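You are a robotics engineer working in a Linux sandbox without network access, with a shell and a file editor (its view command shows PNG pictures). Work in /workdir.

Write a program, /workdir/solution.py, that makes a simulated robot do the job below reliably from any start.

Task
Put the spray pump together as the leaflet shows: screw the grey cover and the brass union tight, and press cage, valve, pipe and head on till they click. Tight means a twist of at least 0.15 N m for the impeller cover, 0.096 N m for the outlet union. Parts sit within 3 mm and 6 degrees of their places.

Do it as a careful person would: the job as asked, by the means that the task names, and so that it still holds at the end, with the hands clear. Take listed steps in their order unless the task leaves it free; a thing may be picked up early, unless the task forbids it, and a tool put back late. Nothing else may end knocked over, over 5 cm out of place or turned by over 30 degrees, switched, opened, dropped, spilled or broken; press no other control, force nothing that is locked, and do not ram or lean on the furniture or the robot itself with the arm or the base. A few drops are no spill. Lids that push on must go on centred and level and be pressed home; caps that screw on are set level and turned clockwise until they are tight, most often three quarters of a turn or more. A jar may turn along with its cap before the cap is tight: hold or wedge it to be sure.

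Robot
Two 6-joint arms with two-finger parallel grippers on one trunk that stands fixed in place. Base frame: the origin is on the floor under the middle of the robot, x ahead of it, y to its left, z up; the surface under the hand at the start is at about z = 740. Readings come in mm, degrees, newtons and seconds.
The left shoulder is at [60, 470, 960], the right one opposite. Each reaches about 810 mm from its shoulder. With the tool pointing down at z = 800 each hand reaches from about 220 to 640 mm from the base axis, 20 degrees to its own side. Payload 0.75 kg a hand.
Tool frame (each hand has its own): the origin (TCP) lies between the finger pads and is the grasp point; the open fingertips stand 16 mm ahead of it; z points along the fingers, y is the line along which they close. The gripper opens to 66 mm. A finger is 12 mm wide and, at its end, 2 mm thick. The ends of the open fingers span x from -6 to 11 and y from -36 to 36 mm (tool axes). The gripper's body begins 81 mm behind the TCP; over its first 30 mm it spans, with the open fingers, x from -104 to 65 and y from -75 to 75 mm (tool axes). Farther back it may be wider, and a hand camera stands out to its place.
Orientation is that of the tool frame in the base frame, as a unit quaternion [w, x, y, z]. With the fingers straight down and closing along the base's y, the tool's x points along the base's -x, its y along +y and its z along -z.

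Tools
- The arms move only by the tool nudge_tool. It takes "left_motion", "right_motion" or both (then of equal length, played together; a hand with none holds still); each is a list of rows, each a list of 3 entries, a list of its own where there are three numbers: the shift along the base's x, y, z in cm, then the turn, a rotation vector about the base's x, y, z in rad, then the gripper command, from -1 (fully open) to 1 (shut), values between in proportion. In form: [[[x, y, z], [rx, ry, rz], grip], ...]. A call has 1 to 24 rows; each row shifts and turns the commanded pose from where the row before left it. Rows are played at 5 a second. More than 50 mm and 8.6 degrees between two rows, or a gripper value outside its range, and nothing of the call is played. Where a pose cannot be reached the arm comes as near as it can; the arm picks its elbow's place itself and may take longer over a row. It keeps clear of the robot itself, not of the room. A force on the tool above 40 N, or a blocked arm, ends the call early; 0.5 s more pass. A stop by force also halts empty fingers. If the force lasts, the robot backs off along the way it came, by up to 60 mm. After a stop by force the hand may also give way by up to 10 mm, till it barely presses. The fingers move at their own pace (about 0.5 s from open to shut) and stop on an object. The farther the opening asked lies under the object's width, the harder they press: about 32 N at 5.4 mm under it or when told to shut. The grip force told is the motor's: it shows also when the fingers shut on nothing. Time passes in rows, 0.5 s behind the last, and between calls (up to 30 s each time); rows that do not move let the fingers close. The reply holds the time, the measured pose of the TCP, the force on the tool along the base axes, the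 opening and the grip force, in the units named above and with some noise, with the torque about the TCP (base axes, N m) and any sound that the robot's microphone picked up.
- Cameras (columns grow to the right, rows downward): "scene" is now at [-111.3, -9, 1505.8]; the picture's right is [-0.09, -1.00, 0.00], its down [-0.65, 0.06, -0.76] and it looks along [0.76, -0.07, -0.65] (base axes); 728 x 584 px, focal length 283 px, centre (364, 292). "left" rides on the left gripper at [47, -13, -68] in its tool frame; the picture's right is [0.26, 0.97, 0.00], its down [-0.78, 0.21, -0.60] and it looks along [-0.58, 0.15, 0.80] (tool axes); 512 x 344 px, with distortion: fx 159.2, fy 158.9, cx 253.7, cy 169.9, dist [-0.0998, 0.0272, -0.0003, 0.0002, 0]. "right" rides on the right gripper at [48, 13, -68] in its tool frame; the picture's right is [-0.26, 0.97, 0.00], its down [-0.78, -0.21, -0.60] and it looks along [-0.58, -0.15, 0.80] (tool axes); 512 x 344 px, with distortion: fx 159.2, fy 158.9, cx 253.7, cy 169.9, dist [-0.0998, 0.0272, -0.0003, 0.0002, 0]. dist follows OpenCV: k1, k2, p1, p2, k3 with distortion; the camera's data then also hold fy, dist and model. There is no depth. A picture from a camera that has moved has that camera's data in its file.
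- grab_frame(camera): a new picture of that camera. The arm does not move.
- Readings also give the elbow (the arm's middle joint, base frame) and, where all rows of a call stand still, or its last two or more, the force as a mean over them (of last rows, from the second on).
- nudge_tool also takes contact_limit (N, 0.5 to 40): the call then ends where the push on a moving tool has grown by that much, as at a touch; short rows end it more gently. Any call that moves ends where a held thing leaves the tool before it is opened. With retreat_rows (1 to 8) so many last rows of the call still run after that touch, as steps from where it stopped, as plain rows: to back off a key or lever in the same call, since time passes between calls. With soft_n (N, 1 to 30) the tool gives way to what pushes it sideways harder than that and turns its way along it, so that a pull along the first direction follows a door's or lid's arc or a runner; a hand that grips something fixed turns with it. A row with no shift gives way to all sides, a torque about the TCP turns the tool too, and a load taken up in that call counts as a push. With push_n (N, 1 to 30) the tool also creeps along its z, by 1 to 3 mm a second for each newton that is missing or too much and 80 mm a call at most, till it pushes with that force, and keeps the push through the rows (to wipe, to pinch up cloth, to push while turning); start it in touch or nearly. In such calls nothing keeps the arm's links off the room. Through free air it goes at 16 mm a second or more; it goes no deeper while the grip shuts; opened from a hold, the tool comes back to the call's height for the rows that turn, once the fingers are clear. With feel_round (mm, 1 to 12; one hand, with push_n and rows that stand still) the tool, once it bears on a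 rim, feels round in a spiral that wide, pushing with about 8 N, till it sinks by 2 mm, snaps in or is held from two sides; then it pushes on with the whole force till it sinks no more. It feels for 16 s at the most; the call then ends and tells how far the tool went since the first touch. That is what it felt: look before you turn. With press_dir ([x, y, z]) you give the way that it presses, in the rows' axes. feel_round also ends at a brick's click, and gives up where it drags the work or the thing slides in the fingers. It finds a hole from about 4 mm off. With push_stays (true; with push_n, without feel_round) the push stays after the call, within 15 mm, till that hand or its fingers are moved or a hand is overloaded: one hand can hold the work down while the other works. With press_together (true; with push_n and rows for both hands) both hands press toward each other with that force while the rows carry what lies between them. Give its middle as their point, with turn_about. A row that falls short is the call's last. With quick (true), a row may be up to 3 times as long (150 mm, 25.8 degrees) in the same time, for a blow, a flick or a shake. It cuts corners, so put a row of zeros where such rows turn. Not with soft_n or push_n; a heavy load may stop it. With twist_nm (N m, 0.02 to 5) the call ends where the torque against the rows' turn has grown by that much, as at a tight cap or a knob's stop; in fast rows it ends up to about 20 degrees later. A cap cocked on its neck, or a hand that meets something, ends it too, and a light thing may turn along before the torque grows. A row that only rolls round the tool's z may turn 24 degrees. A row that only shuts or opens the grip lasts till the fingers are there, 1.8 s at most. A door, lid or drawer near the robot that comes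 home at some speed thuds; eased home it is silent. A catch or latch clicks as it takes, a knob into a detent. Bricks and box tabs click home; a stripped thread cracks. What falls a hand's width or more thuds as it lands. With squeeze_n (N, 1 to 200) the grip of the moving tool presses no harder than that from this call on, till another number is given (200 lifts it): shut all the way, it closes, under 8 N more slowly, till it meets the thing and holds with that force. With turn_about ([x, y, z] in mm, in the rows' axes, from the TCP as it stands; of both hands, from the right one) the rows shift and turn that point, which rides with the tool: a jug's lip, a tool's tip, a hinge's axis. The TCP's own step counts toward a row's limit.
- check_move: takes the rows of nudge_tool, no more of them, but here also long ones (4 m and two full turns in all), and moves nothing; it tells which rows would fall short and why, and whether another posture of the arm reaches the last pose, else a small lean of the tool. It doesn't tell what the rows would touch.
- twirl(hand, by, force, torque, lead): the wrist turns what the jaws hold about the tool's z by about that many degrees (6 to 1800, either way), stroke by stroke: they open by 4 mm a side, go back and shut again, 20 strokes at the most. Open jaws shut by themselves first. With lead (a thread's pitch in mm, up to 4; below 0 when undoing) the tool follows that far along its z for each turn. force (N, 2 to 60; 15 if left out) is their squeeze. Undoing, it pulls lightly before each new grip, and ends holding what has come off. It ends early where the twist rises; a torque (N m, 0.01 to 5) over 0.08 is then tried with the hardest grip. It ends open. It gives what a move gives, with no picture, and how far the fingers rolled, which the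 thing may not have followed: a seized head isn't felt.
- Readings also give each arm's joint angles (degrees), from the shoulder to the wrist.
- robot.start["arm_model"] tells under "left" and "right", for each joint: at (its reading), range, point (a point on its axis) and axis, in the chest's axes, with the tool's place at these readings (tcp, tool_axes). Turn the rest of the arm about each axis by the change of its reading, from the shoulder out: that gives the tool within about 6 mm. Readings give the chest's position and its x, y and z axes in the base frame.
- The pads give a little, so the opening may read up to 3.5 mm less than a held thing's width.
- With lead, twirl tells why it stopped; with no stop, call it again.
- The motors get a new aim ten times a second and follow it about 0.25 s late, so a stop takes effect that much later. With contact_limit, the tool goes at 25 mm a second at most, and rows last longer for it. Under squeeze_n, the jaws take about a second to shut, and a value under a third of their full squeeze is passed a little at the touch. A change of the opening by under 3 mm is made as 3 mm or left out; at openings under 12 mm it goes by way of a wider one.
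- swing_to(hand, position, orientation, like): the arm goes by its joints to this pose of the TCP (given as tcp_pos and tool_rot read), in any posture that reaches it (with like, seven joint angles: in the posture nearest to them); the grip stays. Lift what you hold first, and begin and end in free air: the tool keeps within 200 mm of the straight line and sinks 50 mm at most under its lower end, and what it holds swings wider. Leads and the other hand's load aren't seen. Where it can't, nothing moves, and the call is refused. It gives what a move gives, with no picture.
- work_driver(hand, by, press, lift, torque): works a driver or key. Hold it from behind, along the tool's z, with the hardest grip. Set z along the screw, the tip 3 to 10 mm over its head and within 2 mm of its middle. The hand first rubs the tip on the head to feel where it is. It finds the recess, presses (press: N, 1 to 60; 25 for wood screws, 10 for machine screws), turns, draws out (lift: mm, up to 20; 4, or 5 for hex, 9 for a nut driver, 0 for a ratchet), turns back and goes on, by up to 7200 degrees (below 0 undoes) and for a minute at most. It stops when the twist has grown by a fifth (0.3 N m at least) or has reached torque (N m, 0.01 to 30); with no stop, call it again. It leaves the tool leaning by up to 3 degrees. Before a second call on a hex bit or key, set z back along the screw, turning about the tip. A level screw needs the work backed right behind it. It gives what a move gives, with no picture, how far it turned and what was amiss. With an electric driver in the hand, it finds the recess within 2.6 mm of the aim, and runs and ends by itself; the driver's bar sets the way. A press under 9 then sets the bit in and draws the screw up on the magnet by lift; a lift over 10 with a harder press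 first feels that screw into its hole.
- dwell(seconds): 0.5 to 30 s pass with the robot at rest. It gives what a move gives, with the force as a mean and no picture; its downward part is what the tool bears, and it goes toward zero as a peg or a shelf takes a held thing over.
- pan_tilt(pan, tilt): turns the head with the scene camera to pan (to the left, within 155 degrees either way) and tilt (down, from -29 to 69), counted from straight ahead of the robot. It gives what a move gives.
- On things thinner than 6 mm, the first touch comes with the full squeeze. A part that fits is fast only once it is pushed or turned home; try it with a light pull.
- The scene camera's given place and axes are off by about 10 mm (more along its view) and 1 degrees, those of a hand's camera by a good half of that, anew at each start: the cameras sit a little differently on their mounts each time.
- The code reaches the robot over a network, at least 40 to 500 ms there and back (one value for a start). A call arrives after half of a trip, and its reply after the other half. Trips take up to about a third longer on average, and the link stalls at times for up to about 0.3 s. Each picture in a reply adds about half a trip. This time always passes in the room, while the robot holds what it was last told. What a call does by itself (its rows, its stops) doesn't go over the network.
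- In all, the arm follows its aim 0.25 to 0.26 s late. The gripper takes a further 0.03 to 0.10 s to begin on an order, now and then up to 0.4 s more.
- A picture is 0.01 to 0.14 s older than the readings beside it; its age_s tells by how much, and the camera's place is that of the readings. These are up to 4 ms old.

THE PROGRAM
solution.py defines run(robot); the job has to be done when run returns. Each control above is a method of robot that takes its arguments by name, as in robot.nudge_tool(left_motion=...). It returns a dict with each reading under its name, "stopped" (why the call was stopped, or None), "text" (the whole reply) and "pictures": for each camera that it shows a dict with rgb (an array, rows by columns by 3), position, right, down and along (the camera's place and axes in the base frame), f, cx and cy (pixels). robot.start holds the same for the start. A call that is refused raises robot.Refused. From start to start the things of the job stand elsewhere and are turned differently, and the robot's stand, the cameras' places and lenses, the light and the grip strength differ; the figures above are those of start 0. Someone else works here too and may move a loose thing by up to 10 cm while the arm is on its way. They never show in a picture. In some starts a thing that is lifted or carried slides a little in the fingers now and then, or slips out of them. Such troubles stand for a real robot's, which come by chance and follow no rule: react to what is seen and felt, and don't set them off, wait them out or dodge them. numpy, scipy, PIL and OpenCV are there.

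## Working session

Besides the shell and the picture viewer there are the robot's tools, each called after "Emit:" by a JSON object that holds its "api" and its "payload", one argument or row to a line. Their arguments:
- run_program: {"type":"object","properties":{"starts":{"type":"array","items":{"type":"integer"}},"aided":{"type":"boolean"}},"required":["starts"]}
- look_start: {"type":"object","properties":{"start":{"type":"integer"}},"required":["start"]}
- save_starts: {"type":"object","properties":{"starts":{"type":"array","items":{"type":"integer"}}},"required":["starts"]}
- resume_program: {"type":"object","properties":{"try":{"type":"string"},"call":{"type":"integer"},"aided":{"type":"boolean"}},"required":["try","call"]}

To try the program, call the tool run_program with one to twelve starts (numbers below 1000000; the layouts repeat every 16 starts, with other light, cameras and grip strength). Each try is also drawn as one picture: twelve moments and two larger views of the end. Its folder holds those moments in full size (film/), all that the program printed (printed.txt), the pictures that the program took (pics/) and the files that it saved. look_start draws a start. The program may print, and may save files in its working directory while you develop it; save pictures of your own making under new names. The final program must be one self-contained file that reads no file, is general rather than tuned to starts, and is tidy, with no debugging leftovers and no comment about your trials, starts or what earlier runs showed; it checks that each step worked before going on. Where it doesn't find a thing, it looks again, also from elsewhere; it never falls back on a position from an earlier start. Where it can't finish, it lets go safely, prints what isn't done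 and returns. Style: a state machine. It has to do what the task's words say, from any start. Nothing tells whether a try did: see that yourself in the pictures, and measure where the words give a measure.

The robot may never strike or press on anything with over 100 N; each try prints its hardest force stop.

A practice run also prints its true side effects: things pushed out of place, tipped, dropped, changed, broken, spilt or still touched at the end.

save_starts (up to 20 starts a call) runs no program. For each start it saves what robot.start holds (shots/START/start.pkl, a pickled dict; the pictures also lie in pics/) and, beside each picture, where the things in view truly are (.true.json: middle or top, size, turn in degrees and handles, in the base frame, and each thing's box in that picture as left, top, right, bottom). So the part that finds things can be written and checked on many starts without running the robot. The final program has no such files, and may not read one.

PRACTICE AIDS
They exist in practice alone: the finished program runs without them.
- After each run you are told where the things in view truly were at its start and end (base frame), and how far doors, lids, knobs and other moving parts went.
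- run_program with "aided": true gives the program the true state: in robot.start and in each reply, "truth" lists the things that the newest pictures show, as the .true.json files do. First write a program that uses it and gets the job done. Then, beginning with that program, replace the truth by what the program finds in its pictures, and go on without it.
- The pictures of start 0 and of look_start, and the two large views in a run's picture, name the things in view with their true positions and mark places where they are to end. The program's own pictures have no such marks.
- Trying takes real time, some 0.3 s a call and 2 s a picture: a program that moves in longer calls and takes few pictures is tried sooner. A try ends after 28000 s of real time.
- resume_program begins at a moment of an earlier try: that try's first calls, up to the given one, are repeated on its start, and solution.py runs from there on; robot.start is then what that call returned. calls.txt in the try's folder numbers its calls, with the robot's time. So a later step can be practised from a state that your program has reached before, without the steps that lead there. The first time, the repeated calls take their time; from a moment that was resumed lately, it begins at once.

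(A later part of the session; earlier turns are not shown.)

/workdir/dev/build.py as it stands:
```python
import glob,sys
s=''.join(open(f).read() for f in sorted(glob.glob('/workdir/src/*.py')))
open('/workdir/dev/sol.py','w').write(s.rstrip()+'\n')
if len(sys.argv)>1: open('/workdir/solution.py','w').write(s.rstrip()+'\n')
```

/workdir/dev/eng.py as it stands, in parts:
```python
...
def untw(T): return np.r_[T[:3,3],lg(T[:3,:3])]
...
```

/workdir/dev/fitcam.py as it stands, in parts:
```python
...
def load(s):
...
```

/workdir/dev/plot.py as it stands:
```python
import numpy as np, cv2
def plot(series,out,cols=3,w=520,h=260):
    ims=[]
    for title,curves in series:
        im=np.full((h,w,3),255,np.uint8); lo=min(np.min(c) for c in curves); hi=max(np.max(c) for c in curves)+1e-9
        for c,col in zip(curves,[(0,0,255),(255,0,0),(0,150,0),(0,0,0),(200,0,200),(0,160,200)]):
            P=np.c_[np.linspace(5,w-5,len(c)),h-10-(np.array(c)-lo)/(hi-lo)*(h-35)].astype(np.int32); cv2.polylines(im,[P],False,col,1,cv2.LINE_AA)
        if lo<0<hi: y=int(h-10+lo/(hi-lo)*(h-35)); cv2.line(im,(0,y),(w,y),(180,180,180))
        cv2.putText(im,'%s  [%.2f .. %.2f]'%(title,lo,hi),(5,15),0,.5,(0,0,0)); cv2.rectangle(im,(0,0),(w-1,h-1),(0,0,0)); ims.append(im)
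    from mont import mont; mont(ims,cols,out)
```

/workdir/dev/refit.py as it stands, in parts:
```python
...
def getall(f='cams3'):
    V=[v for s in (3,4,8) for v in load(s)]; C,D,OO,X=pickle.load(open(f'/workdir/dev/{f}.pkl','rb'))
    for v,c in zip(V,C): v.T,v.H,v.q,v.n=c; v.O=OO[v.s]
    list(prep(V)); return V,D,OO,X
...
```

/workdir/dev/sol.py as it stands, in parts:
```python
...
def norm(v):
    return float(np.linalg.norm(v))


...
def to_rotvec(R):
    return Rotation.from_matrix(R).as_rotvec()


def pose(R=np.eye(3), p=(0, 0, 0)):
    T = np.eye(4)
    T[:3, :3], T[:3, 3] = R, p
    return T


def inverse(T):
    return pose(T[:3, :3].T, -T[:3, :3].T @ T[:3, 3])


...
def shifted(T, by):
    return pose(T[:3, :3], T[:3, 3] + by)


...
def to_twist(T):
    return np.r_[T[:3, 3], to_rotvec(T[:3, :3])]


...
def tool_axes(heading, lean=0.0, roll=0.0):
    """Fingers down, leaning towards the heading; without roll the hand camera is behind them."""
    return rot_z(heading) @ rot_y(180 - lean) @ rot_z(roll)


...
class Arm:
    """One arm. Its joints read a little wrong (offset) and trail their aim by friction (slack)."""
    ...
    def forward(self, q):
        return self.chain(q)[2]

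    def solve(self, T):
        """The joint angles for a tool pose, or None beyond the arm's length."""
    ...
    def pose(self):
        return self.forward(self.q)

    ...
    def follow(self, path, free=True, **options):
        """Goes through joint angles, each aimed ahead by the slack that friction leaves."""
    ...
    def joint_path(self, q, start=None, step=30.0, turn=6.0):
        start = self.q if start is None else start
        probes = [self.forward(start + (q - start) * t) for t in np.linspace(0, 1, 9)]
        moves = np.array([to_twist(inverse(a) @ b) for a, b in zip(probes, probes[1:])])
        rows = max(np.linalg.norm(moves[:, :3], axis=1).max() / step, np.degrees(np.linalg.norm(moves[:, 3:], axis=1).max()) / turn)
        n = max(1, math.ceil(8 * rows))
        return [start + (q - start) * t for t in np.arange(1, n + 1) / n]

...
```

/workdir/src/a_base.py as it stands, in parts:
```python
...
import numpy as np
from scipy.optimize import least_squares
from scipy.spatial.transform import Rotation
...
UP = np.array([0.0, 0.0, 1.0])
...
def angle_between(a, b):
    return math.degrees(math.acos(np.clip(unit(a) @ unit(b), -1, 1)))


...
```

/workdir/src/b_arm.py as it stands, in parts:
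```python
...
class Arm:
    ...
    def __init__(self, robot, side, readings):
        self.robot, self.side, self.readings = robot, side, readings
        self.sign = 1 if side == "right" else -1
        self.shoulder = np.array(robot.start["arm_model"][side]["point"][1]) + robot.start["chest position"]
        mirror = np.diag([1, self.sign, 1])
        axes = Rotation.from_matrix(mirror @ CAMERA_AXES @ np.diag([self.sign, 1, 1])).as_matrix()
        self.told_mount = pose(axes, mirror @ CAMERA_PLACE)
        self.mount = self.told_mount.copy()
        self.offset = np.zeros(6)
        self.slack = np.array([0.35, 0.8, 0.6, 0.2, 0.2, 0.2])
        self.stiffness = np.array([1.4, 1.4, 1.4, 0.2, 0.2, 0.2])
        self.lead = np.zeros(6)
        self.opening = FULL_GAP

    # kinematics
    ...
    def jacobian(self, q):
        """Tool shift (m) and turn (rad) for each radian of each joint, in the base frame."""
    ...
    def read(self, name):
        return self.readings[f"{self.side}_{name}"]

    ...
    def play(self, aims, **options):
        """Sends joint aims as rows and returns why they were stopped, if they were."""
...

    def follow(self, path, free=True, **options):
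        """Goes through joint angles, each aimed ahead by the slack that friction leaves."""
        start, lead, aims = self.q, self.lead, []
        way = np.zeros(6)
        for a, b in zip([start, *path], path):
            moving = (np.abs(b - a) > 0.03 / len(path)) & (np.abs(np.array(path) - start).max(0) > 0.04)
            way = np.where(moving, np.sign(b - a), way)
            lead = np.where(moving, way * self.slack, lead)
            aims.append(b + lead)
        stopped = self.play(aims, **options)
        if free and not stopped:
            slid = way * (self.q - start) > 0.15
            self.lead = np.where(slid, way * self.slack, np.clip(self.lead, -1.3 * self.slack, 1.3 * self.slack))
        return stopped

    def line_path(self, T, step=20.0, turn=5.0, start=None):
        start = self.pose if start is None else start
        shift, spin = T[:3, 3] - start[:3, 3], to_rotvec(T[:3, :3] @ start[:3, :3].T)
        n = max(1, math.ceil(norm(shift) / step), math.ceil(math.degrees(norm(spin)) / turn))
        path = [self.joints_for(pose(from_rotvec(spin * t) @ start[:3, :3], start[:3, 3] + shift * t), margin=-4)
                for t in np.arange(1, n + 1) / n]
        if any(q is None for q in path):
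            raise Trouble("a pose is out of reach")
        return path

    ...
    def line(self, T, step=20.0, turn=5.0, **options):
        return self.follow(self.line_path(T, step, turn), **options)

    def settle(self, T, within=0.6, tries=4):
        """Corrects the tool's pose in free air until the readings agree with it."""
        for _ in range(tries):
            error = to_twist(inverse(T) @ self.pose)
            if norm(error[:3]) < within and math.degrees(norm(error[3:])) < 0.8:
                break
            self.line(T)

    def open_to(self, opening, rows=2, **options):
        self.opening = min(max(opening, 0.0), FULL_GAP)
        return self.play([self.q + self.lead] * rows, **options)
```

Emit:
{"api": "run_program", "payload": {
  "starts": [3,4]
}}

```text
start 3: the program ran to its end; ended at 178 s after 204 calls; force stops 0; side effects: none; picture: runs/009_start3/film.png
truly, at the start (base frame, mm): pump body middle [593.0, -45.0, 771.0], turned 16.0 degrees; impeller middle [481.0, 110.0, 774.0], turned -2.0 degrees; seal ring middle [517.0, 186.0, 763.0], turned -90.0 degrees; coarse filter ring middle [592.0, 68.0, 756.0], turned -97.0 degrees; fine filter ring middle [579.0, 202.0, 755.0], turned 101.0 degrees; impeller cover middle [517.0, 269.0, 769.0], turned -90.0 degrees; filter cage middle [596.0, 285.0, 765.0], turned -59.0 degrees; outlet union middle [547.0, -190.0, 762.0], turned 162.0 degrees; check valve middle [498.0, -337.0, 753.0], turned 158.0 degrees; riser pipe middle [597.0, -211.0, 783.0], turned -90.0 degrees; spray head middle [557.0, -314.0, 764.0], turned 59.0 degrees; folded yellow t-shirt middle [570.0, 776.0, 750.0], turned -91.0 degrees; riser board middle [559.0, -249.0, 750.0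], turned -90.0 degrees
truly, at the end (base frame, mm): pump body middle [593.0, -45.0, 771.0], turned 16.0 degrees; impeller middle [481.0, 110.0, 774.0], turned -2.0 degrees; seal ring middle [517.0, 186.0, 763.0], turned -90.0 degrees; fine filter ring middle [579.0, 202.0, 755.0], turned 101.0 degrees; impeller cover middle [517.0, 269.0, 769.0], turned -90.0 degrees; filter cage middle [596.0, 285.0, 765.0], turned -59.0 degrees; outlet union middle [547.0, -190.0, 762.0], turned 162.0 degrees; check valve middle [498.0, -337.0, 753.0], turned 158.0 degrees; riser pipe middle [597.0, -211.0, 783.0], turned -90.0 degrees; spray head middle [557.0, -314.0, 764.0], turned 59.0 degrees; riser board middle [559.0, -249.0, 750.0], turned -90.0 degrees; filter board middle [559.0, 186.0, 752.0], turned -90.0 degrees; pump leaflet middle [816.0, 47.0, 873.0], turned -96.0 degrees

start 4: the program ran to its end; ended at 176 s after 204 calls; force stops 0; side effects: none; picture: runs/009_start4/film.png
truly, at the start (base frame, mm): pump body middle [550.0, -69.0, 771.0], turned 30.0 degrees; impeller middle [507.0, 121.0, 774.0], turned -96.0 degrees; seal ring middle [515.0, 201.0, 763.0], turned -96.0 degrees; coarse filter ring middle [590.0, 112.0, 756.0], turned -96.0 degrees; fine filter ring middle [582.0, 199.0, 755.0], turned -105.0 degrees; impeller cover middle [531.0, 312.0, 769.0], turned 16.0 degrees; filter cage middle [642.0, 265.0, 765.0], turned 49.0 degrees; outlet union middle [549.0, -229.0, 762.0], turned 88.0 degrees; check valve middle [412.0, -280.0, 751.0], turned -8.0 degrees; riser pipe middle [590.0, -194.0, 783.0], turned -89.0 degrees; spray head middle [622.0, -296.0, 764.0], turned -9.0 degrees; filter board middle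 [557.0, 196.0, 752.0], turned -96.0 degrees; riser board middle [552.0, -232.0, 750.0], turned -89.0 degrees
truly, at the end (base frame, mm): pump body middle [550.0, -69.0, 771.0], turned 30.0 degrees; impeller middle [507.0, 121.0, 774.0], turned -96.0 degrees; seal ring middle [515.0, 201.0, 763.0], turned -96.0 degrees; coarse filter ring middle [590.0, 112.0, 756.0], turned -96.0 degrees; fine filter ring middle [582.0, 199.0, 755.0], turned -105.0 degrees; impeller cover middle [531.0, 312.0, 769.0], turned 16.0 degrees; filter cage middle [642.0, 265.0, 765.0], turned 49.0 degrees; outlet union middle [549.0, -229.0, 762.0], turned 88.0 degrees; check valve middle [412.0, -280.0, 751.0], turned -8.0 degrees; riser pipe middle [590.0, -194.0, 783.0], turned -89.0 degrees; spray head middle [622.0, -296.0, 764.0], turned -9.0 degrees; riser board middle [552.0, -232.0, 750.0], turned -89.0 degrees; filter board middle [557.0, 196.0, 752.0], turned -96.0 degrees; pump leaflet middle [826.0, -140.0, 873.0], turned -91.0 degrees
```

```bash
cd /workdir && cat > dev/t.py <<'E'
import pickle,numpy as np,sys; sys.path.insert(0,'/workdir/dev')
from plot import plot
S=[]
for s in (3,4):
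    R=pickle.load(open(f'runs/009_start{s}/rec.pkl','rb'))
    for i in (0,1):
        C=np.array([r[2][i] for r in R]); Q=np.array([r[3][i] for r in R]); T=np.array([r[4][i] for r in R])
        for j in range(6): S.append((f's{s} a{i} j{j}',[(C-Q)[:,j]]))
plot([S[k*6+j] for j in range(6) for k in range(4)],'pics/m.png',4,500,200)
E
python3 dev/t.py
```

```text
(no output)
```

View /workdir/pics/m.png

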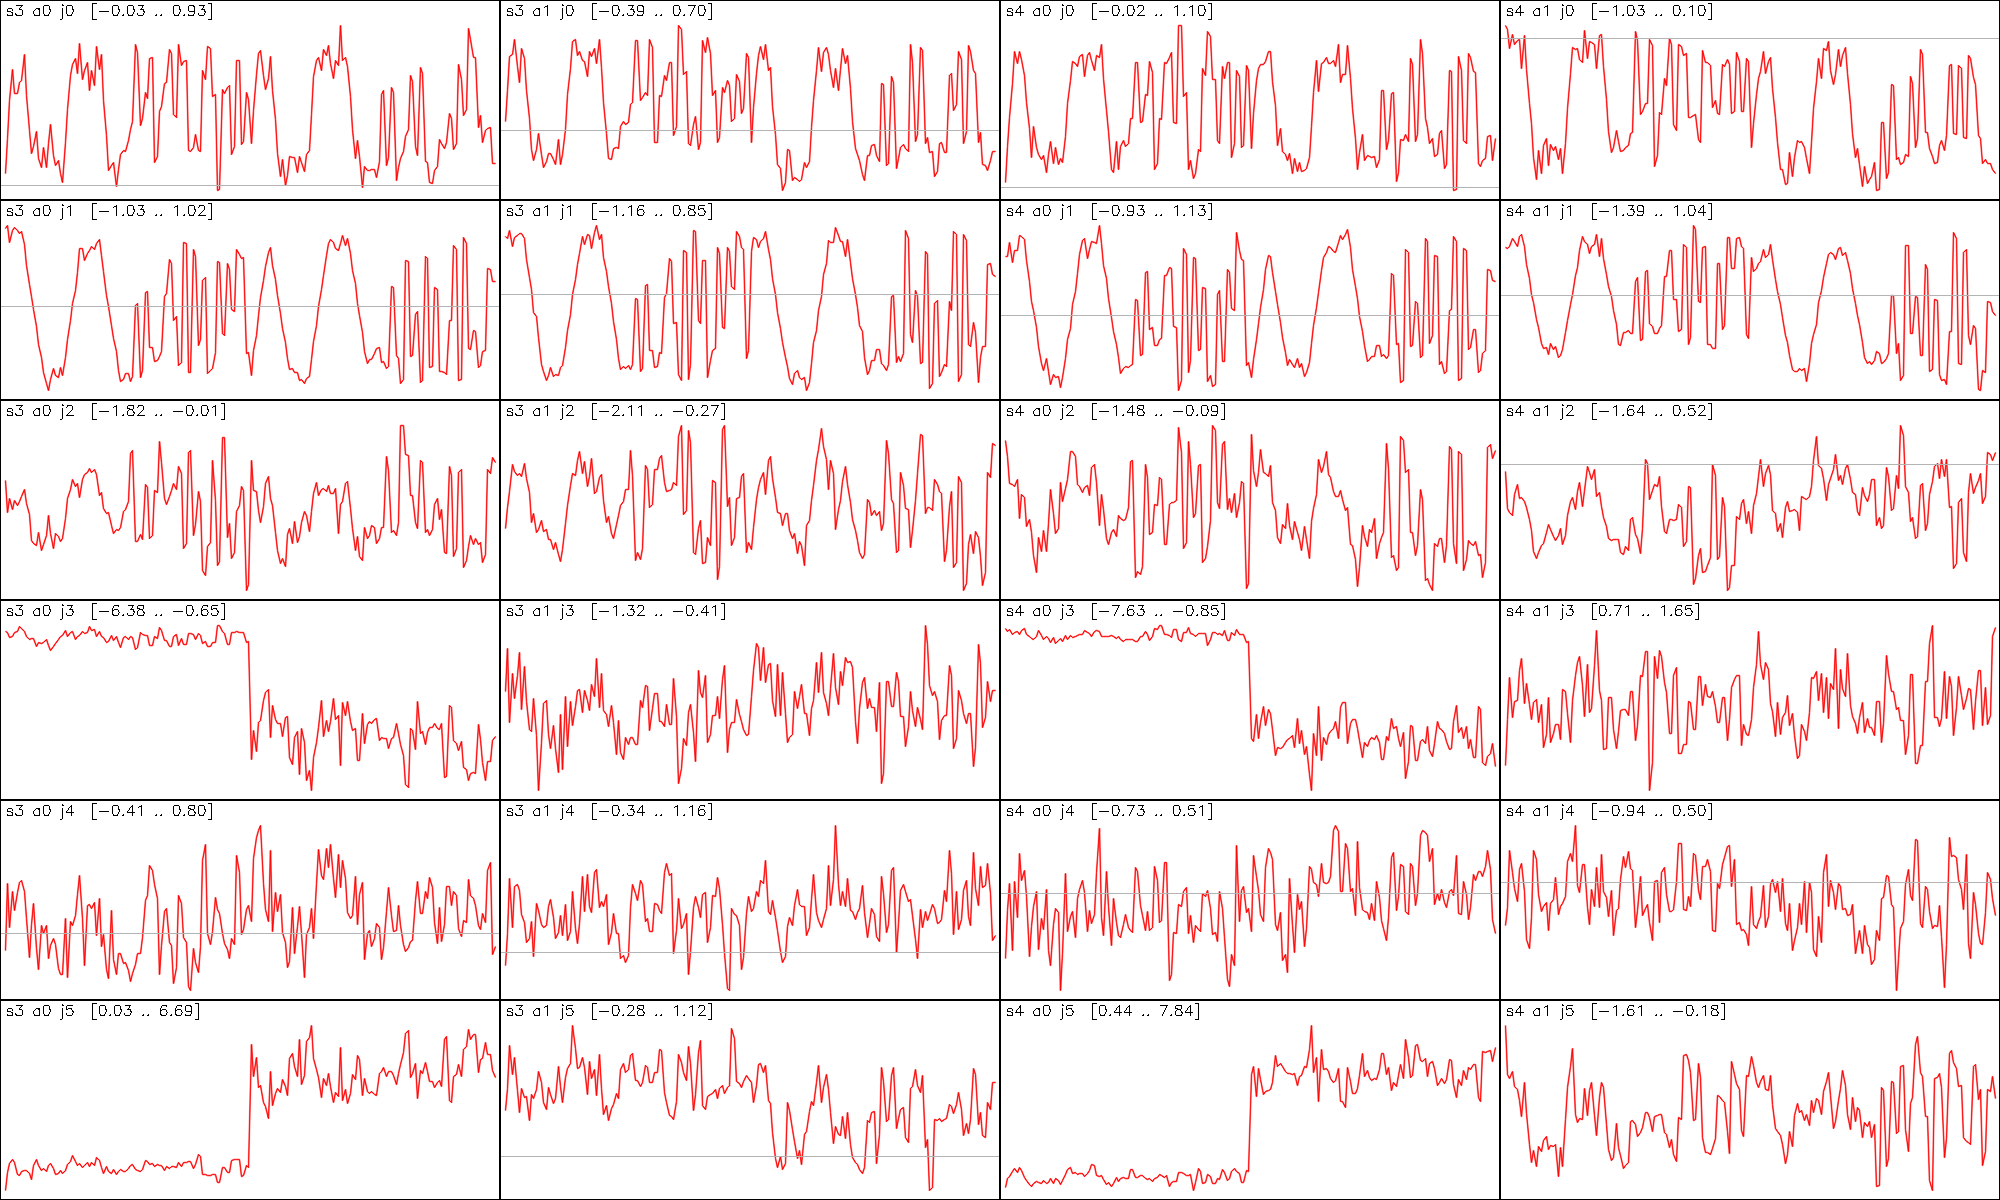

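```bash
cd /workdir && cat > dev/t.py <<'E'
import pickle,numpy as np,sys; sys.path.insert(0,'/workdir/dev')
from sol import *
np.set_printoptions(precision=2,suppress=True,linewidth=200)
class R0: start=pickle.load(open('shots/3/start.pkl','rb'))
a=Arm(R0,'right',R0.start)
R=pickle.load(open(f'runs/009_start3/rec.pkl','rb'))
print(R0.start['right_tool_rot'],R0.start['right_tcp_pos'])
for r in R[:14]+R[46:66]:
    T=a.forward(r[3][0]); C=a.forward(r[2][0])
    print(r[0],r[3][0],T[:3,3],C[:3,3],np.degrees(to_rotvec(T[:3,:3]@C[:3,:3].T)),r[4][0])
E
python3 dev/t.py
```

```text
[-0.006, -0.003, 1.0, -0.007] [317.4, -155.5, 1053.3]
go [49.96 33.5  84.72  0.88 61.55  0.  ] [ 367.1 -100.1  835.4] [ 370. -100.  830.] [ 0.68  0.44 -0.46] [ 0.08 -1.08 -0.9   0.04 -0.21  0.01]
tri [49.96 33.66 85.28  1.11 61.25 -0.53] [ 364.9 -101.7  831.5] [ 366.73 -100.34  827.41] [0.83 0.34 0.04] [-0.17 -0.92 -0.76 -0.1  -0.17 -0.01]
tri [49.94 34.07 85.32  1.48 61.78 -0.68] [ 362.2 -103.4  827.9] [ 363.45 -100.7   824.85] [0.65 0.71 0.08] [ 0.21 -0.17  0.36  0.06  0.32  0.  ]
tri [49.95 34.13 85.65  1.64 61.71 -0.64] [ 360.5 -104.4  826. ] [ 360.17 -101.1   822.31] [0.86 0.51 0.07] [-0.23 -0.77 -0.62 -0.13 -0.11 -0.01]
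tri [50.29 34.3  85.75  1.69 62.05 -0.32] [ 356.8 -104.2  824.2] [ 356.89 -101.52  819.81] [0.77 0.42 0.17] [-0.14 -0.88 -0.82 -0.08 -0.24 -0.05]
tri [50.49 34.53 86.    1.88 62.12  0.39] [ 353.6 -104.6  821.2] [ 353.6  -101.97  817.33] [ 0.78  0.37 -0.36] [ 0.24 -1.03 -0.47  0.03  0.09 -0.09]
tri [50.63 34.76 86.15  1.88 62.24  0.63] [ 351.5 -105.4  818.7] [ 350.31 -102.44  814.88] [ 0.74  0.19 -0.36] [-0.27 -0.97 -0.79 -0.07 -0.21  0.02]
tri [50.82 34.93 86.3   2.18 62.43  0.67] [ 348.3 -105.4  816.7] [ 347.02 -102.94  812.46] [ 0.87  0.2  -0.27] [-0.11 -0.32 -0.37 -0.1  -0.16 -0.06]
tri [50.87 35.3  86.42  2.47 62.71  0.83] [ 345.6 -106.6  813.3] [ 343.72 -103.47  810.07] [ 0.8   0.38 -0.43] [-0.35 -0.43 -0.22 -0.23 -0.   -0.08]
tri [50.91 35.35 86.37  2.46 62.71  0.62] [ 345.5 -106.3  813.1] [ 347.02 -102.94  812.46] [ 0.44  0.88 -0.27] [-0.44 -0.32 -0.1  -0.14  0.11  0.05]
tri [50.91 35.39 86.3   2.34 62.8   0.53] [ 345.8 -106.5  813.1] [ 350.31 -102.44  814.88] [-0.04  1.35 -0.21] [0.15 0.61 1.15 0.08 0.53 0.01]
tri [50.84 35.34 86.39  2.11 62.35  0.57] [ 347.5 -106.4  813. ] [ 353.6  -101.97  817.33] [-0.21  1.43 -0.3 ] [0.23 0.29 1.02 0.12 0.6  0.04]
tri [50.6  35.31 86.22  1.91 62.   -0.19] [ 351.  -106.2  813.9] [ 356.89 -101.52  819.81] [-0.22  1.48  0.22] [0.13 0.61 0.97 0.05 0.49 0.05]
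tri [50.32 35.32 86.04  2.   62.13 -0.63] [ 353.  -107.   814.6] [ 360.17 -101.1   822.31] [-0.48  2.04  0.23] [0.28 0.67 0.96 0.15 0.45 0.06]
tri [50.44 35.43 85.66  1.44 62.12 -0.22] [ 354.9 -105.9  815.3] [ 363.45 -100.7   824.85] [-0.95  1.99  0.14] [0.16 1.12 0.94 0.07 0.23 0.03]
tri [50.13 35.47 85.48  1.44 61.76 -0.53] [ 358.3 -105.7  815.7] [ 366.73 -100.34  827.41] [-0.91  2.18  0.04] [0.62 1.57 1.4  0.28 0.39 0.05]
tri [49.85 35.4  85.24  1.44 61.57 -0.81] [ 361.6 -105.4  817.3] [ 370. -100.  830.] [-0.86  2.38 -0.05] [0.   0.96 0.67 0.07 0.08 0.06]
rest [49.83 35.37 85.07  1.09 61.64 -0.77] [ 363.1 -105.6  818.2] [ 370. -100.  830.] [-0.97  2.08  0.05] [ 0.1   1.09  0.64  0.04  0.01 -0.01]
rest [49.83 35.3  85.05  1.04 61.63 -0.73] [ 363.4 -105.4  818.9] [ 370. -100.  830.] [-0.92  1.97  0.05] [0.03 1.05 0.68 0.02 0.04 0.02]
rest [49.77 35.29 84.95  1.15 61.69 -0.85] [ 363.8 -105.2  819.4] [ 370. -100.  830.] [-0.82  2.02  0.05] [ 0.04  0.9   0.56  0.03  0.02 -0.  ]
rnd [49.81 35.3  84.94  1.11 61.34 -0.69] [ 364.5 -104.1  819.4] [ 368.29 -100.32  828.54] [-0.63  1.72  0.18] [ 0.09  1.02  0.68 -0.03  0.14 -0.04]
rnd2 [49.76 35.23 84.91  1.18 61.29 -0.72] [ 365.  -103.8  820.1] [ 368.29 -100.32  828.54] [-0.48  1.66  0.13] [-0.01  0.06 -1.31 -0.06 -0.96 -0.07]
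rnd [50.25 35.22 84.83  0.49 61.15 -0.81] [ 364.1 -101.8  820.5] [367.74 -93.72 826.21] [-0.33  1.97 -0.68] [-0.13  0.09 -1.27 -0.02 -0.93  0.04]
rnd2 [50.3  35.19 84.84  0.43 61.06 -0.73] [ 364.1 -101.4  820.7] [367.74 -93.72 826.21] [-0.28  1.86 -0.68] [-0.21  0.53  1.07  0.03  0.57  0.07]
rnd [47.82 35.18 84.32  0.31 61.13 -1.  ] [ 382.  -113.   823.1] [ 388.4  -105.62  836.17] [-1.14  2.08  0.  ] [-0.2   0.48  1.02 -0.07  0.53 -0.01]
rnd2 [47.78 35.09 84.38  0.38 61.01 -1.08] [ 382.3 -112.9  823.6] [ 388.4  -105.62  836.17] [-0.99  2.02  0.  ] [ 0.02  1.01  0.38  0.03 -0.12  0.03]
rnd [49.82 35.13 84.66  2.11 60.64 -0.92] [365.1 -98.6 822.1] [365.66 -95.68 823.46] [0.42 0.8  0.18] [ 0.14  1.    0.38 -0.06 -0.12 -0.1 ]
rnd2 [49.85 35.12 84.7   2.11 60.61 -0.88] [364.8 -98.5 822. ] [365.66 -95.68 823.46] [0.42 0.8  0.18] [-0.15 -0.56 -1.   -0.1  -0.5  -0.05]
rnd [50.02 35.06 84.76  0.63 60.56 -0.87] [ 367.1 -100.6  822.1] [370.   -93.93 832.14] [-0.21  1.73 -0.33] [-0.16 -0.54 -0.99 -0.04 -0.48 -0.03]
rnd2 [50.01 35.05 84.74  0.63 60.59 -0.87] [ 367.2 -100.6  822.3] [370.   -93.93 832.14] [-0.21  1.73 -0.33] [-0.1   0.35 -0.63 -0.04 -0.57 -0.02]
rnd [49.08 34.99 84.71  1.48 61.23 -0.67] [ 369.9 -105.3  823. ] [ 374.53 -103.13  832.  ] [-0.18  1.37  0.33] [-0.06  0.27 -0.7  -0.1  -0.65 -0.05]
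rnd2 [49.05 34.97 84.73  1.54 61.34 -0.73] [ 369.7 -105.7  823.1] [ 374.53 -103.13  832.  ] [-0.23  1.48  0.33] [ 0.12  0.27 -0.71 -0.02 -0.67 -0.04]
rnd [49.08 34.98 84.92  1.92 60.71  0.23] [ 369.3 -104.1  822.1] [ 370.61 -100.5   828.04] [-0.4   1.19  0.23] [ 0.13  0.41 -0.56 -0.02 -0.52 -0.06]
rnd2 [49.05 34.92 85.15  2.05 60.5   0.23] [ 368.9 -104.4  821.6] [ 370.61 -100.5   828.04] [-0.3   1.24  0.13] [ 0.01 -0.09 -1.34 -0.05 -0.91 -0.08]
```

```bash
cd /workdir && cat > solution.py <<'E'
import sys,pickle; sys.path.insert(0,'/workdir/dev')
from sol import *
np.set_printoptions(precision=2,suppress=True,linewidth=200)
def run(robot):
    rd=dict(robot.start); a=Arm(robot,'right',rd)
    T=pose(tool_axes(50),[370,-100,830]); a.follow(a.joint_path(a.solve(T))); robot.dwell(seconds=3)
    Z=[[0,0,0],[0,0,0],-1]
    def test(name,f,n=12,**kw):
        Q=[];P=[]
        for k in range(n):
            rd.update(robot.nudge_tool(right_motion=f(1-2*(k%2)),**kw)); Q.append(a.q); P.append(to_twist(inverse(T)@a.pose)*[1,1,1,57.3,57.3,57.3])
        Q=np.array(Q); P=np.array(P); sd=lambda X:np.sqrt((X[::2].var(0)+X[1::2].var(0))/2)
        print(name.ljust(22),sd(Q),sd(P),P[::2].mean(0)[:3]-P[1::2].mean(0)[:3])
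    test('zero',lambda s:[Z])
    for m in (.001,.01,.1,.5,2,10): test('x %g'%m,lambda s:[[[s*m/10,0,0],[0,0,0],-1]])
    test('x 10 + zero',lambda s:[[[s,0,0],[0,0,0],-1],Z])
    test('x 10 + 4 zero',lambda s:[[[s,0,0],[0,0,0],-1]]+[Z]*4)
    test('x 10 in 10',lambda s:[[[s/10,0,0],[0,0,0],-1]]*10)
    test('x 10 +tiny',lambda s:[[[s,0,0],[0,0,0],-1]]+[[[s/1000,0,0],[0,0,0],-1]]*4)
    test('x 10 limit',lambda s:[[[s,0,0],[0,0,0],-1]],contact_limit=30)
    test('x 10 soft',lambda s:[[[s,0,0],[0,0,0],-1]],soft_n=30)
    test('rot',lambda s:[[[0,0,0],[0,0,s*.02],-1]])
    print(rd['text'])
E
```

```text
(no output)
```

Emit:
{"api": "run_program", "payload": {
  "starts": [3],
  "aided": true
}}

```text
start 3: the program ran to its end; ended at 182 s after 170 calls; force stops 0; side effects: none; picture: runs/010_start3/film.png
truly, at the start (base frame, mm): pump body middle [593.0, -45.0, 771.0], turned 16.0 degrees; impeller middle [481.0, 110.0, 774.0], turned -2.0 degrees; seal ring middle [517.0, 186.0, 763.0], turned -90.0 degrees; coarse filter ring middle [592.0, 68.0, 756.0], turned -97.0 degrees; fine filter ring middle [579.0, 202.0, 755.0], turned 101.0 degrees; impeller cover middle [517.0, 269.0, 769.0], turned -90.0 degrees; filter cage middle [596.0, 285.0, 765.0], turned -59.0 degrees; outlet union middle [547.0, -190.0, 762.0], turned 162.0 degrees; check valve middle [498.0, -337.0, 753.0], turned 158.0 degrees; riser pipe middle [597.0, -211.0, 783.0], turned -90.0 degrees; spray head middle [557.0, -314.0, 764.0], turned 59.0 degrees; folded yellow t-shirt middle [570.0, 776.0, 750.0], turned -91.0 degrees; riser board middle [559.0, -249.0, 750.0], turned -90.0 degrees
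truly, at the end (base frame, mm): pump body middle [593.0, -45.0, 771.0], turned 16.0 degrees; impeller middle [481.0, 110.0, 774.0], turned -2.0 degrees; seal ring middle [517.0, 186.0, 763.0], turned -90.0 degrees; coarse filter ring middle [592.0, 68.0, 756.0], turned -97.0 degrees; fine filter ring middle [579.0, 202.0, 755.0], turned 101.0 degrees; impeller cover middle [517.0, 269.0, 769.0], turned -90.0 degrees; filter cage middle [596.0, 285.0, 765.0], turned -59.0 degrees; outlet union middle [547.0, -190.0, 762.0], turned 162.0 degrees; check valve middle [498.0, -337.0, 753.0], turned 158.0 degrees; spray head middle [557.0, -314.0, 764.0], turned 59.0 degrees; riser board middle [559.0, -249.0, 750.0], turned -90.0 degrees; filter board middle [559.0, 186.0, 752.0], turned -90.0 degrees; folded yellow t-shirt middle [570.0, 776.0, 750.0], turned -91.0 degrees
zero                   [0.01 0.03 0.07 0.02 0.07 0.02] [0.27 0.1  0.44 0.02 0.06 0.  ] [-0.08  0.06 -0.12]
x 0.001                [0.02 0.05 0.04 0.02 0.05 0.03] [0.09 0.06 0.27 0.02 0.05 0.  ] [-0.04  0.01 -0.08]
x 0.01                 [0.01 0.04 0.05 0.03 0.07 0.02] [0.13 0.06 0.16 0.02 0.06 0.  ] [-0.06  0.01  0.02]
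x 0.1                  [0.   0.02 0.01 0.   0.01 0.04] [0.03 0.04 0.11 0.   0.   0.04] [ 0.01  0.01 -0.03]
x 0.5                  [0.01 0.02 0.03 0.01 0.04 0.01] [0.08 0.04 0.14 0.01 0.03 0.  ] [-0.04  0.01 -0.05]
x 2                    [0.02 0.05 0.08 0.02 0.08 0.02] [0.16 0.08 0.03 0.02 0.04 0.  ] [ 0.08  0.02 -0.02]
x 10                   [0.08 0.06 0.11 0.04 0.1  0.07] [0.48 0.72 0.57 0.03 0.11 0.03] [-3.48 -2.02 -4.38]
x 10 + zero            [0.04 0.07 0.15 0.03 0.15 0.05] [0.59 0.35 1.04 0.03 0.08 0.  ] [-4.02 -1.89 -5.05]
x 10 + 4 zero          [0.06 0.07 0.13 0.04 0.05 0.08] [0.73 0.47 0.69 0.04 0.12 0.03] [-3.75 -2.47 -4.5 ]
x 10 in 10             [0.03 0.03 0.08 0.03 0.09 0.04] [0.31 0.25 0.4  0.03 0.06 0.  ] [-3.16 -2.18 -4.12]
x 10 +tiny             [0.04 0.1  0.13 0.04 0.12 0.05] [0.51 0.31 0.79 0.04 0.07 0.  ] [-3.89 -2.56 -4.7 ]
x 10 limit             [0.07 0.02 0.13 0.02 0.08 0.07] [0.6  0.56 0.57 0.02 0.08 0.  ] [-3.26 -1.96 -4.2 ]
x 10 soft              [0.03 0.02 0.05 0.03 0.06 0.04] [0.26 0.21 0.26 0.03 0.06 0.  ] [-3.39 -1.76 -4.5 ]
rot                    [0.03 0.05 0.05 0.06 0.12 0.12] [0.25 0.27 0.28 0.06 0.1  0.13] [ 0.13 -0.13  0.08]
time: 182.1
left_tcp_pos: [329.9, 712.4, 1040.4]
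left_tool_rot: [-0.009, -0.001, 1.0, -0.007]
left_wrist_force: [0.0, 0.3, 0.2]
left_moment: [-0.01, -0.01, -0.01]
left_finger_gap: 66.0
left_grip_force: 0.1
left_joint angles: [-41.9, 1.6, 0.0, 91.8, -0.1, 87.8, -41.8]
left_elbow: [111.0, 515.0, 1258.0]
right_tcp_pos: [368.4, -110.7, 813.8]
right_tool_rot: [-0.022, -0.424, 0.905, -0.001]
right_wrist_force: [0.8, 1.0, -1.0]
right_moment: [0.07, -0.08, 0.07]
right_finger_gap: 66.0
right_grip_force: 0.0
right_joint angles: [48.9, 35.9, 0.0, 85.1, 1.1, 61.3, -1.8]
right_elbow: [206.9, -301.0, 1167.9]
right joints allow a turn about the tool's z of: [170.0, -170.0]
chest position: [-0.1, 0.1, 959.9]
chest axes: [[1.0, 0.0, 0.0], [0.0, 1.0, 0.0], [0.0, 0.0, 1.0]]
head pan, tilt: [-2.3, 38.5]
```

```bash
cd /workdir && cat > dev/t.py <<'E'
import pickle,numpy as np,sys; sys.path.insert(0,'/workdir/dev')
from sol import *
np.set_printoptions(precision=2,suppress=True,linewidth=250)
for s in (3,4):
  R=pickle.load(open(f'runs/009_start{s}/rec.pkl','rb'))
  for i in (0,1):
    C=np.array([r[2][i] for r in R]); Q=np.array([r[3][i] for r in R]); L=C-Q
    if s==3 and i==0:
      for j in (0,3,4,5): print(j,L[1:17,j]); print(j,L[33:49,j])
    X=np.r_[L[1:17]-L[33:49],L[103:119]-L[135:151]]
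    print(s,i,'sd same pose',X[2:].std(0)/1.414,'lag1 corr',np.array([np.corrcoef(X[2:-1,j],X[3:,j])[0,1] for j in range(6)]))
    print(np.corrcoef(X[2:].T)[[1,1,2,0,0,3],[2,4,4,3,5,5]])
E
python3 dev/t.py
```

```text
0 [0.27 0.49 0.67 0.53 0.53 0.6  0.61 0.75 0.52 0.32 0.18 0.22 0.31 0.15 0.1  0.22]
0 [ 0.67  0.71  0.55  0.66  0.58  0.8   0.67  0.76  0.49  0.29  0.09  0.11  0.13 -0.01  0.09  0.18]
3 [-0.91 -1.08 -1.04 -0.89 -0.88 -0.68 -0.78 -0.87 -1.06 -1.14 -1.11 -1.11 -1.4  -1.26 -1.3  -1.27]
3 [-0.93 -0.91 -0.7  -0.83 -0.81 -1.05 -0.87 -1.03 -1.06 -1.24 -1.21 -1.01 -1.18 -1.04 -1.24 -1.44]
4 [ 0.37  0.04  0.31  0.17  0.3   0.38  0.39  0.31  0.11 -0.18  0.07  0.22 -0.11 -0.27  0.06 -0.  ]
4 [-0.24  0.2   0.22  0.19  0.23 -0.01  0.26 -0.09 -0.   -0.27 -0.33  0.17 -0.19 -0.3  -0.14 -0.15]
5 [0.75 1.1  1.27 1.15 0.63 0.6  0.75 0.79 0.81 0.7  0.46 1.02 1.25 1.02 0.8  0.9 ]
5 [1.01 1.14 0.97 1.15 1.   1.34 1.22 0.92 0.68 0.98 0.76 0.7  0.86 0.65 0.75 0.84]
3 0 sd same pose [0.09 0.28 0.12 0.52 0.17 0.56] lag1 corr [ 0.21  0.72  0.35 -0.03  0.15  0.02]
[-0.41  0.01 -0.45 -0.52  0.56 -0.97]
3 1 sd same pose [0.09 0.08 0.19 0.11 0.18 0.17] lag1 corr [0.41 0.42 0.39 0.28 0.26 0.54]
[-0.65  0.69 -0.6  -0.3   0.67 -0.14]
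4 0 sd same pose [0.1  0.25 0.15 0.38 0.22 0.4 ] lag1 corr [0.17 0.66 0.49 0.17 0.14 0.15]
[-0.38  0.31 -0.54 -0.28  0.32 -0.93]
4 1 sd same pose [0.09 0.1  0.14 0.12 0.21 0.15] lag1 corr [-0.06  0.51  0.32  0.01  0.48  0.51]
[-0.35  0.61 -0.58 -0.54  0.18 -0.37]
```

```bash
cd /workdir && cat > dev/t.py <<'E'
import sys; sys.path.insert(0,'/workdir/dev')
from refit import *
V,D,OO,X=getall('cams5_1'); out={}
MT=pickle.load(open('dev/mounts.pkl','rb'))
for (s,h),x in X.items():
    W=[v for v in V if v.s==s and v.h==h]; tau=np.median([v.tau for v in W],0); 
    print(s,h,'off',x[:6],'flex',x[12:18],'play',x[18:],'tau',tau, np.std([v.tau for v in W],0))
    tau[[0,3,5]]=0
    o=x[:6]+x[12:18]*tau+x[18:24]*np.tanh(tau/.05); sg=1 if h=='right' else -1
    M0=W[0].M@tw(x[6:12]*[1,1,1,.01745,.01745,.01745]); d=untw(MT[s,h]@inv(M0)); print('   ',d[:3],np.degrees(d[3:]))
    o=o*[sg,1,1,sg,1,sg]; o[5]-=np.degrees(d[5]); out[s,h]=(o,MT[s,h]); print('   ',o)
pickle.dump(out,open('dev/cal.pkl','wb'))
E
python3 dev/t.py
```

```text
3 left off [ 0.56 -1.01  0.83 -0.57 -1.71 -0.03] flex [ 0.    0.03  0.08  1.09 -0.36 -0.09] play [-0.   -0.11  0.09  0.    0.08  0.01] tau [ 0.    8.38  3.42  0.04  0.12 -0.  ] [0.   0.81 0.19 0.21 0.18 0.02]
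    [ 0.    0.07 -1.39] [0.01 0.1  0.11]
    [-0.56 -0.86  1.19  0.57 -1.68 -0.08]
3 right off [ 0.54 -0.19  0.73 -1.52 -0.51 -2.16] flex [ 0.    0.02 -0.18 -0.18 -0.34  0.01] play [-0.   -0.02  0.08 -0.03  0.08  0.08] tau [ 0.    8.34  3.39 -0.03  0.14 -0.  ] [0.   0.96 0.24 0.23 0.19 0.02]
    [ 0.07 -0.04  0.31] [ 0.08 -0.23  0.2 ]
    [ 0.54 -0.02  0.19 -1.52 -0.48 -2.36]
4 left off [ 0.35 -0.29  0.6  -0.63 -1.07 -2.42] flex [ 0.   -0.    0.02  0.08 -0.21  0.01] play [-0.   -0.03  0.07  0.1   0.08 -0.01] tau [ 0.    8.34  3.43 -0.03  0.13 -0.  ] [0.   0.72 0.23 0.23 0.19 0.02]
    [ 0.39  0.01 -0.04] [-0.05  0.03 -0.58]
    [-0.35 -0.35  0.72  0.63 -1.01  3.01]
4 right off [ 0.73 -0.34  0.37 -1.38 -0.37  5.22] flex [-0.    0.05 -0.13  0.31 -0.04  0.06] play [-0.   -0.04  0.04 -0.06  0.03  0.12] tau [ 0.    8.47  3.46  0.02  0.13 -0.01] [0.   1.36 0.3  0.23 0.14 0.02]
    [-0.46  0.1  -0.14] [-0.06 -0.08 -0.19]
    [ 0.73  0.01 -0.04 -1.38 -0.35  5.41]
8 left off [-0.69  1.01 -0.43  1.17  1.77 -1.26] flex [-0.   -0.04 -0.18 -0.65 -0.05 -0.04] play [ 0.    0.11 -0.05  0.03 -0.03 -0.01] tau [ 0.    8.44  3.43  0.    0.13 -0.  ] [0.   0.96 0.25 0.22 0.18 0.02]
    [-0.16 -0.13  2.42] [ 0.   -0.05 -0.67]
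    [ 0.69  0.75 -1.09 -1.17  1.74  1.93]
8 right off [-0.29 -0.5   0.46  1.15 -0.29 -0.59] flex [ 0.    0.02 -0.04  0.83 -0.16 -0.06] play [ 0.   -0.06  0.05 -0.02  0.08 -0.11] tau [ 0.    8.29  3.43 -0.01  0.14 -0.  ] [0.   0.82 0.24 0.22 0.17 0.02]
    [-0.16 -0.16  0.01] [0.06 0.11 0.11]
    [-0.29 -0.38  0.37  1.15 -0.24 -0.7 ]
```

```bash
cd /workdir && python3 - <<'E'
s=open('src/b_arm.py').read()
s=s.replace("self.slack = np.array([0.35, 0.8, 0.6, 0.2, 0.2, 0.2])","self.slack = np.array([0.24, 0.75, 0.3, 0.1, 0.08, 0.1])")
s=s.replace("self.stiffness = np.array([1.4, 1.4, 1.4, 0.2, 0.2, 0.2])","self.stiffness = np.array([0.75, 4.6, 4.0, 0.18, 1.5, 0.18])")
a=s.index("    def follow("); b=s.index("    def line_path(")
s=s[:a]+'''    def follow(self, path, rest=1, **options):
        """Goes through joint angles in free air, each aimed ahead by the slack that friction leaves."""
        start = reached = self.q
        way, aims = np.zeros(6), []
        for q in path:
            moving = np.abs(q - reached) > 0.05
            way = np.where(moving, np.sign(q - reached), way)
            reached = np.where(moving, q, reached)
            aims.append(q + way * self.slack)
        stopped = self.play(aims + aims[-1:] * rest, **options)
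        if not stopped:
            travel = way * (self.q - start)
            trust = np.clip(travel / 3 + 0.4, 0, 1) * (travel > 0.1)
            self.lead = np.clip(self.lead + trust * (way * self.slack - self.lead), -self.slack - 0.3, self.slack + 0.3)
        return stopped

'''+s[b:]
a=s.index("    def settle("); b=s.index("    def open_to(")
s=s[:a]+'''    def settle(self, T, within=0.7, tries=5):
        """Corrects the tool's pose in free air until the readings agree with it."""
        for _ in range(tries):
            error = self.pose[:3, 3] - T[:3, 3]
            if norm(error * [1, 1, 0.5]) < within and math.degrees(norm(to_twist(inverse(T) @ self.pose)[3:])) < 1:
                break
            self.line(T)
        self.play([self.q + np.clip(self.lead, -0.3 * self.slack, 0.3 * self.slack)])

'''+s[b:]
open('src/b_arm.py','w').write(s)
E
python3 dev/build.py; cat > solution.py <<'E'
import sys,pickle; sys.path.insert(0,'/workdir/dev')
from sol import *
np.set_printoptions(precision=1,suppress=True,linewidth=200)
def run(robot):
    rd=dict(robot.start); a=Arm(robot,'right',rd); rng=np.random.default_rng(0)
    T=pose(tool_axes(50),[360,-60,850]); a.follow(a.joint_path(a.solve(T))); print(a.pose[:3,3]-T[:3,3]); a.settle(T); print(a.pose[:3,3]-T[:3,3])
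    for k in range(8):
        U=shifted(T,rng.normal(size=3)*[3,3,3]); o=[]
        for i in range(4): a.line(U); o.append(a.pose[:3,3]-U[:3,3])
        a.settle(U); o+=['|',a.pose[:3,3]-U[:3,3]]
        for i in (1,2): W=shifted(U,[0,0,-10*i]); a.line(W,step=3); o.append(a.pose[:3,3]-W[:3,3])
        print(*o)
E
```

```text
(no output)
```

Emit:
{"api": "run_program", "payload": {
  "starts": [3],
  "aided": true
}}

```text
start 3: the program ran to its end; ended at 80 s after 72 calls; force stops 0; side effects: none; picture: runs/011_start3/film.png
truly, at the start (base frame, mm): pump body middle [593.0, -45.0, 771.0], turned 16.0 degrees; impeller middle [481.0, 110.0, 774.0], turned -2.0 degrees; seal ring middle [517.0, 186.0, 763.0], turned -90.0 degrees; coarse filter ring middle [592.0, 68.0, 756.0], turned -97.0 degrees; fine filter ring middle [579.0, 202.0, 755.0], turned 101.0 degrees; impeller cover middle [517.0, 269.0, 769.0], turned -90.0 degrees; filter cage middle [596.0, 285.0, 765.0], turned -59.0 degrees; outlet union middle [547.0, -190.0, 762.0], turned 162.0 degrees; check valve middle [498.0, -337.0, 753.0], turned 158.0 degrees; riser pipe middle [597.0, -211.0, 783.0], turned -90.0 degrees; spray head middle [557.0, -314.0, 764.0], turned 59.0 degrees; folded yellow t-shirt middle [570.0, 776.0, 750.0], turned -91.0 degrees; riser board middle [559.0, -249.0, 750.0], turned -90.0 degrees
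truly, at the end (base frame, mm): pump body middle [593.0, -45.0, 771.0], turned 16.0 degrees; impeller middle [481.0, 110.0, 774.0], turned -2.0 degrees; seal ring middle [517.0, 186.0, 763.0], turned -90.0 degrees; coarse filter ring middle [592.0, 68.0, 756.0], turned -97.0 degrees; fine filter ring middle [579.0, 202.0, 755.0], turned 101.0 degrees; impeller cover middle [517.0, 269.0, 769.0], turned -90.0 degrees; filter cage middle [596.0, 285.0, 765.0], turned -59.0 degrees; outlet union middle [547.0, -190.0, 762.0], turned 162.0 degrees; check valve middle [498.0, -337.0, 753.0], turned 158.0 degrees; riser pipe middle [597.0, -211.0, 783.0], turned -90.0 degrees; riser board middle [559.0, -249.0, 750.0], turned -90.0 degrees; filter board middle [559.0, 186.0, 752.0], turned -90.0 degrees; folded yellow t-shirt middle [570.0, 776.0, 750.0], turned -91.0 degrees
[-3.  -5.2 -6.1]
[-0.4  0.5 -0.8]
[-1.5 -0.2 -2.4] [-1.3 -0.1 -2. ] [-1.   0.1 -1.7] [-0.2  0.7 -1.5] | [0.4 1.2 0.1] [ 0.   0.6 -0.9] [-1.3 -1.4 -0.5]
[-1.2 -0.6 -0.8] [-0.4  0.1 -0.4] [-0.2  0.2 -0.1] [-0.1  0.4  0.1] | [0.2 1.2 0.4] [0.6 1.2 1.5] [0.2 0.2 0.5]
[ 1.4 -1.2  0.8] [ 1.6 -0.4 -1. ] [ 1.3 -0.6 -0.9] [ 0.4  0.2 -0.5] | [ 0.5  0.5 -0.8] [-2.4 -3.6 -4.9] [ 0.1 -0.   0.4]
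[0.9 2.7 1.6] [0.7 1.6 0.8] [-0.1 -1.6 -1.5] [-0.4 -0.6 -0.4] | [0.6 0.8 0.3] [-0.2  0.7  1.3] [-1.4 -1.1 -0.9]
[-0.8  2.5  0.5] [-0.1  2.8  2.2] [0.1 0.4 0.9] [0.6 0.3 0. ] | [0.5 0.2 0.1] [0.6 1.3 1.8] [0.2 0.2 0.8]
[-1.6 -1.  -1.5] [0.6 2.2 1. ] [-1.1 -1.   0.8] [ 0.2  0.8 -0.3] | [-0.1  0.3 -0.4] [-1.  -0.4 -1.1] [-0.8  0.   0.2]
[-0.4 -0.6  0.6] [1.  1.  1.1] [0.3 0.5 0.4] [-0.   0.1 -0.3] | [0.4 0.8 0.5] [0.8 0.8 1.4] [-0.3  0.5  1. ]
[-0.3 -0.2 -1.5] [0.7 1.4 1.6] [1.  0.8 1.8] [1.3 0.7 0.9] | [-0.3  0.1  0.4] [-0.4 -0.6  0.9] [0.2 0.1 0.6]
```

```bash
cd /workdir && python3 - <<'E'
s=open('src/b_arm.py').read()
a=s.index("    def follow("); b=s.index("    def line_path(")
s=s[:a]+'''    def follow(self, path, rest=1, **options):
        """Goes through joint angles in free air, each aimed ahead by the slack that friction leaves."""
        start = reached = self.q
        way, lead, aims = self.way.copy(), self.lead, []
        for q in path:
            moving = np.abs(q - reached) > 0.2
            way = np.where(moving, np.sign(q - reached), way)
            reached = np.where(moving, q, reached)
            lead = np.where(moving, way * self.slack, lead)
            aims.append(q + lead)
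        stopped = self.play(aims + aims[-1:] * rest, **options)
        self.way = way
        if not stopped:
            self.lead = np.where(way * (self.q - start) > 0.5, way * self.slack, self.lead)
        return stopped

    def inch(self, T, step=1.5, **options):
        """A short move that spares the stiff joints a reversal where a slight tilt of the tool will do."""
        here = self.pose
        weights = np.array([3, 3, 1.5, 2.5, 2.5, 1.5])
        A = self.jacobian(self.q) * (weights * np.repeat([math.radians(1000), 1], 3))[:, None]
        b = np.r_[T[:3, 3] - here[:3, 3], np.degrees(to_rotvec(T[:3, :3] @ here[:3, :3].T))] * weights
        A, b = np.vstack([A, np.eye(6) * 0.5]), np.r_[b, np.zeros(6)]
        way = self.way * [1, 1, 1, 0, 0, 0]
        best = None
        for turned in ([], [0], [2], [0, 2], [1], [0, 1], [1, 2], [0, 1, 2]):
            sense = way * [-1 if j in turned else 1 for j in range(6)]
            fit = lsq_linear(A, b, (np.where(sense > 0, 0, -np.inf), np.where(sense < 0, 0, np.inf)), "bvls")
            cost = fit.cost + sum((0.7, 5, 1.5)[j] for j in turned)
            if best is None or cost < best[0]:
                best = cost, fit.x
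        change = best[1]
        moving = np.abs(change) > 0.02
        self.way = np.where(moving, np.sign(change), self.way)
        lead = self.way * np.clip(self.way * self.lead, np.where(moving, 0.75 * self.slack, -np.inf), self.slack + 0.6)
        rows = max(1, math.ceil(norm(T[:3, 3] - here[:3, 3]) / step))
        return self.play([self.q + lead + change * min(1, (k + 1) / rows) for k in range(rows + 1)], **options)

'''+s[b:]
a=s.index("    def settle("); b=s.index("    def open_to(")
s=s[:a]+'''    def settle(self, T, within=0.5, tries=5):
        """Corrects the tool's pose in free air until the readings agree with it."""
        for _ in range(tries):
            if norm((self.pose[:3, 3] - T[:3, 3]) * [1, 1, 0.35]) < within:
                break
            self.inch(T)

'''+s[b:]
s=s.replace("        self.lead = np.zeros(6)\n","        self.lead = np.zeros(6)\n        self.way = np.ones(6)\n")
open('src/b_arm.py','w').write(s)
s=open('src/a_base.py').read().replace("import least_squares","import least_squares, lsq_linear"); open('src/a_base.py','w').write(s)
E
python3 dev/build.py; cat > solution.py <<'E'
import sys,pickle; sys.path.insert(0,'/workdir/dev')
from sol import *
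np.set_printoptions(precision=1,suppress=True,linewidth=200)
def run(robot):
    rd=dict(robot.start); a=Arm(robot,'right',rd); rng=np.random.default_rng(0)
    T=pose(tool_axes(50),[360,-60,850]); a.follow(a.joint_path(a.solve(T)))
    for k in range(8):
        U=shifted(T,rng.normal(size=3)*[9,9,9]); o=[]
        a.line(shifted(U,[0,0,40])); a.line(U,step=8); o.append(a.pose[:3,3]-U[:3,3])
        for i in range(3): a.inch(U); o.append(a.pose[:3,3]-U[:3,3])
        U=shifted(U,rng.normal(size=3)*[1.5,1.5,0]); a.settle(U); o+=['|',a.pose[:3,3]-U[:3,3]]
        for i in (1,2,3): W=shifted(U,[0,0,-5*i]); a.inch(W); o.append(a.pose[:3,3]-W[:3,3])
        print(*o,round(angle_between(a.pose[:3,2],-UP),1))
E
```

```text
(no output)
```

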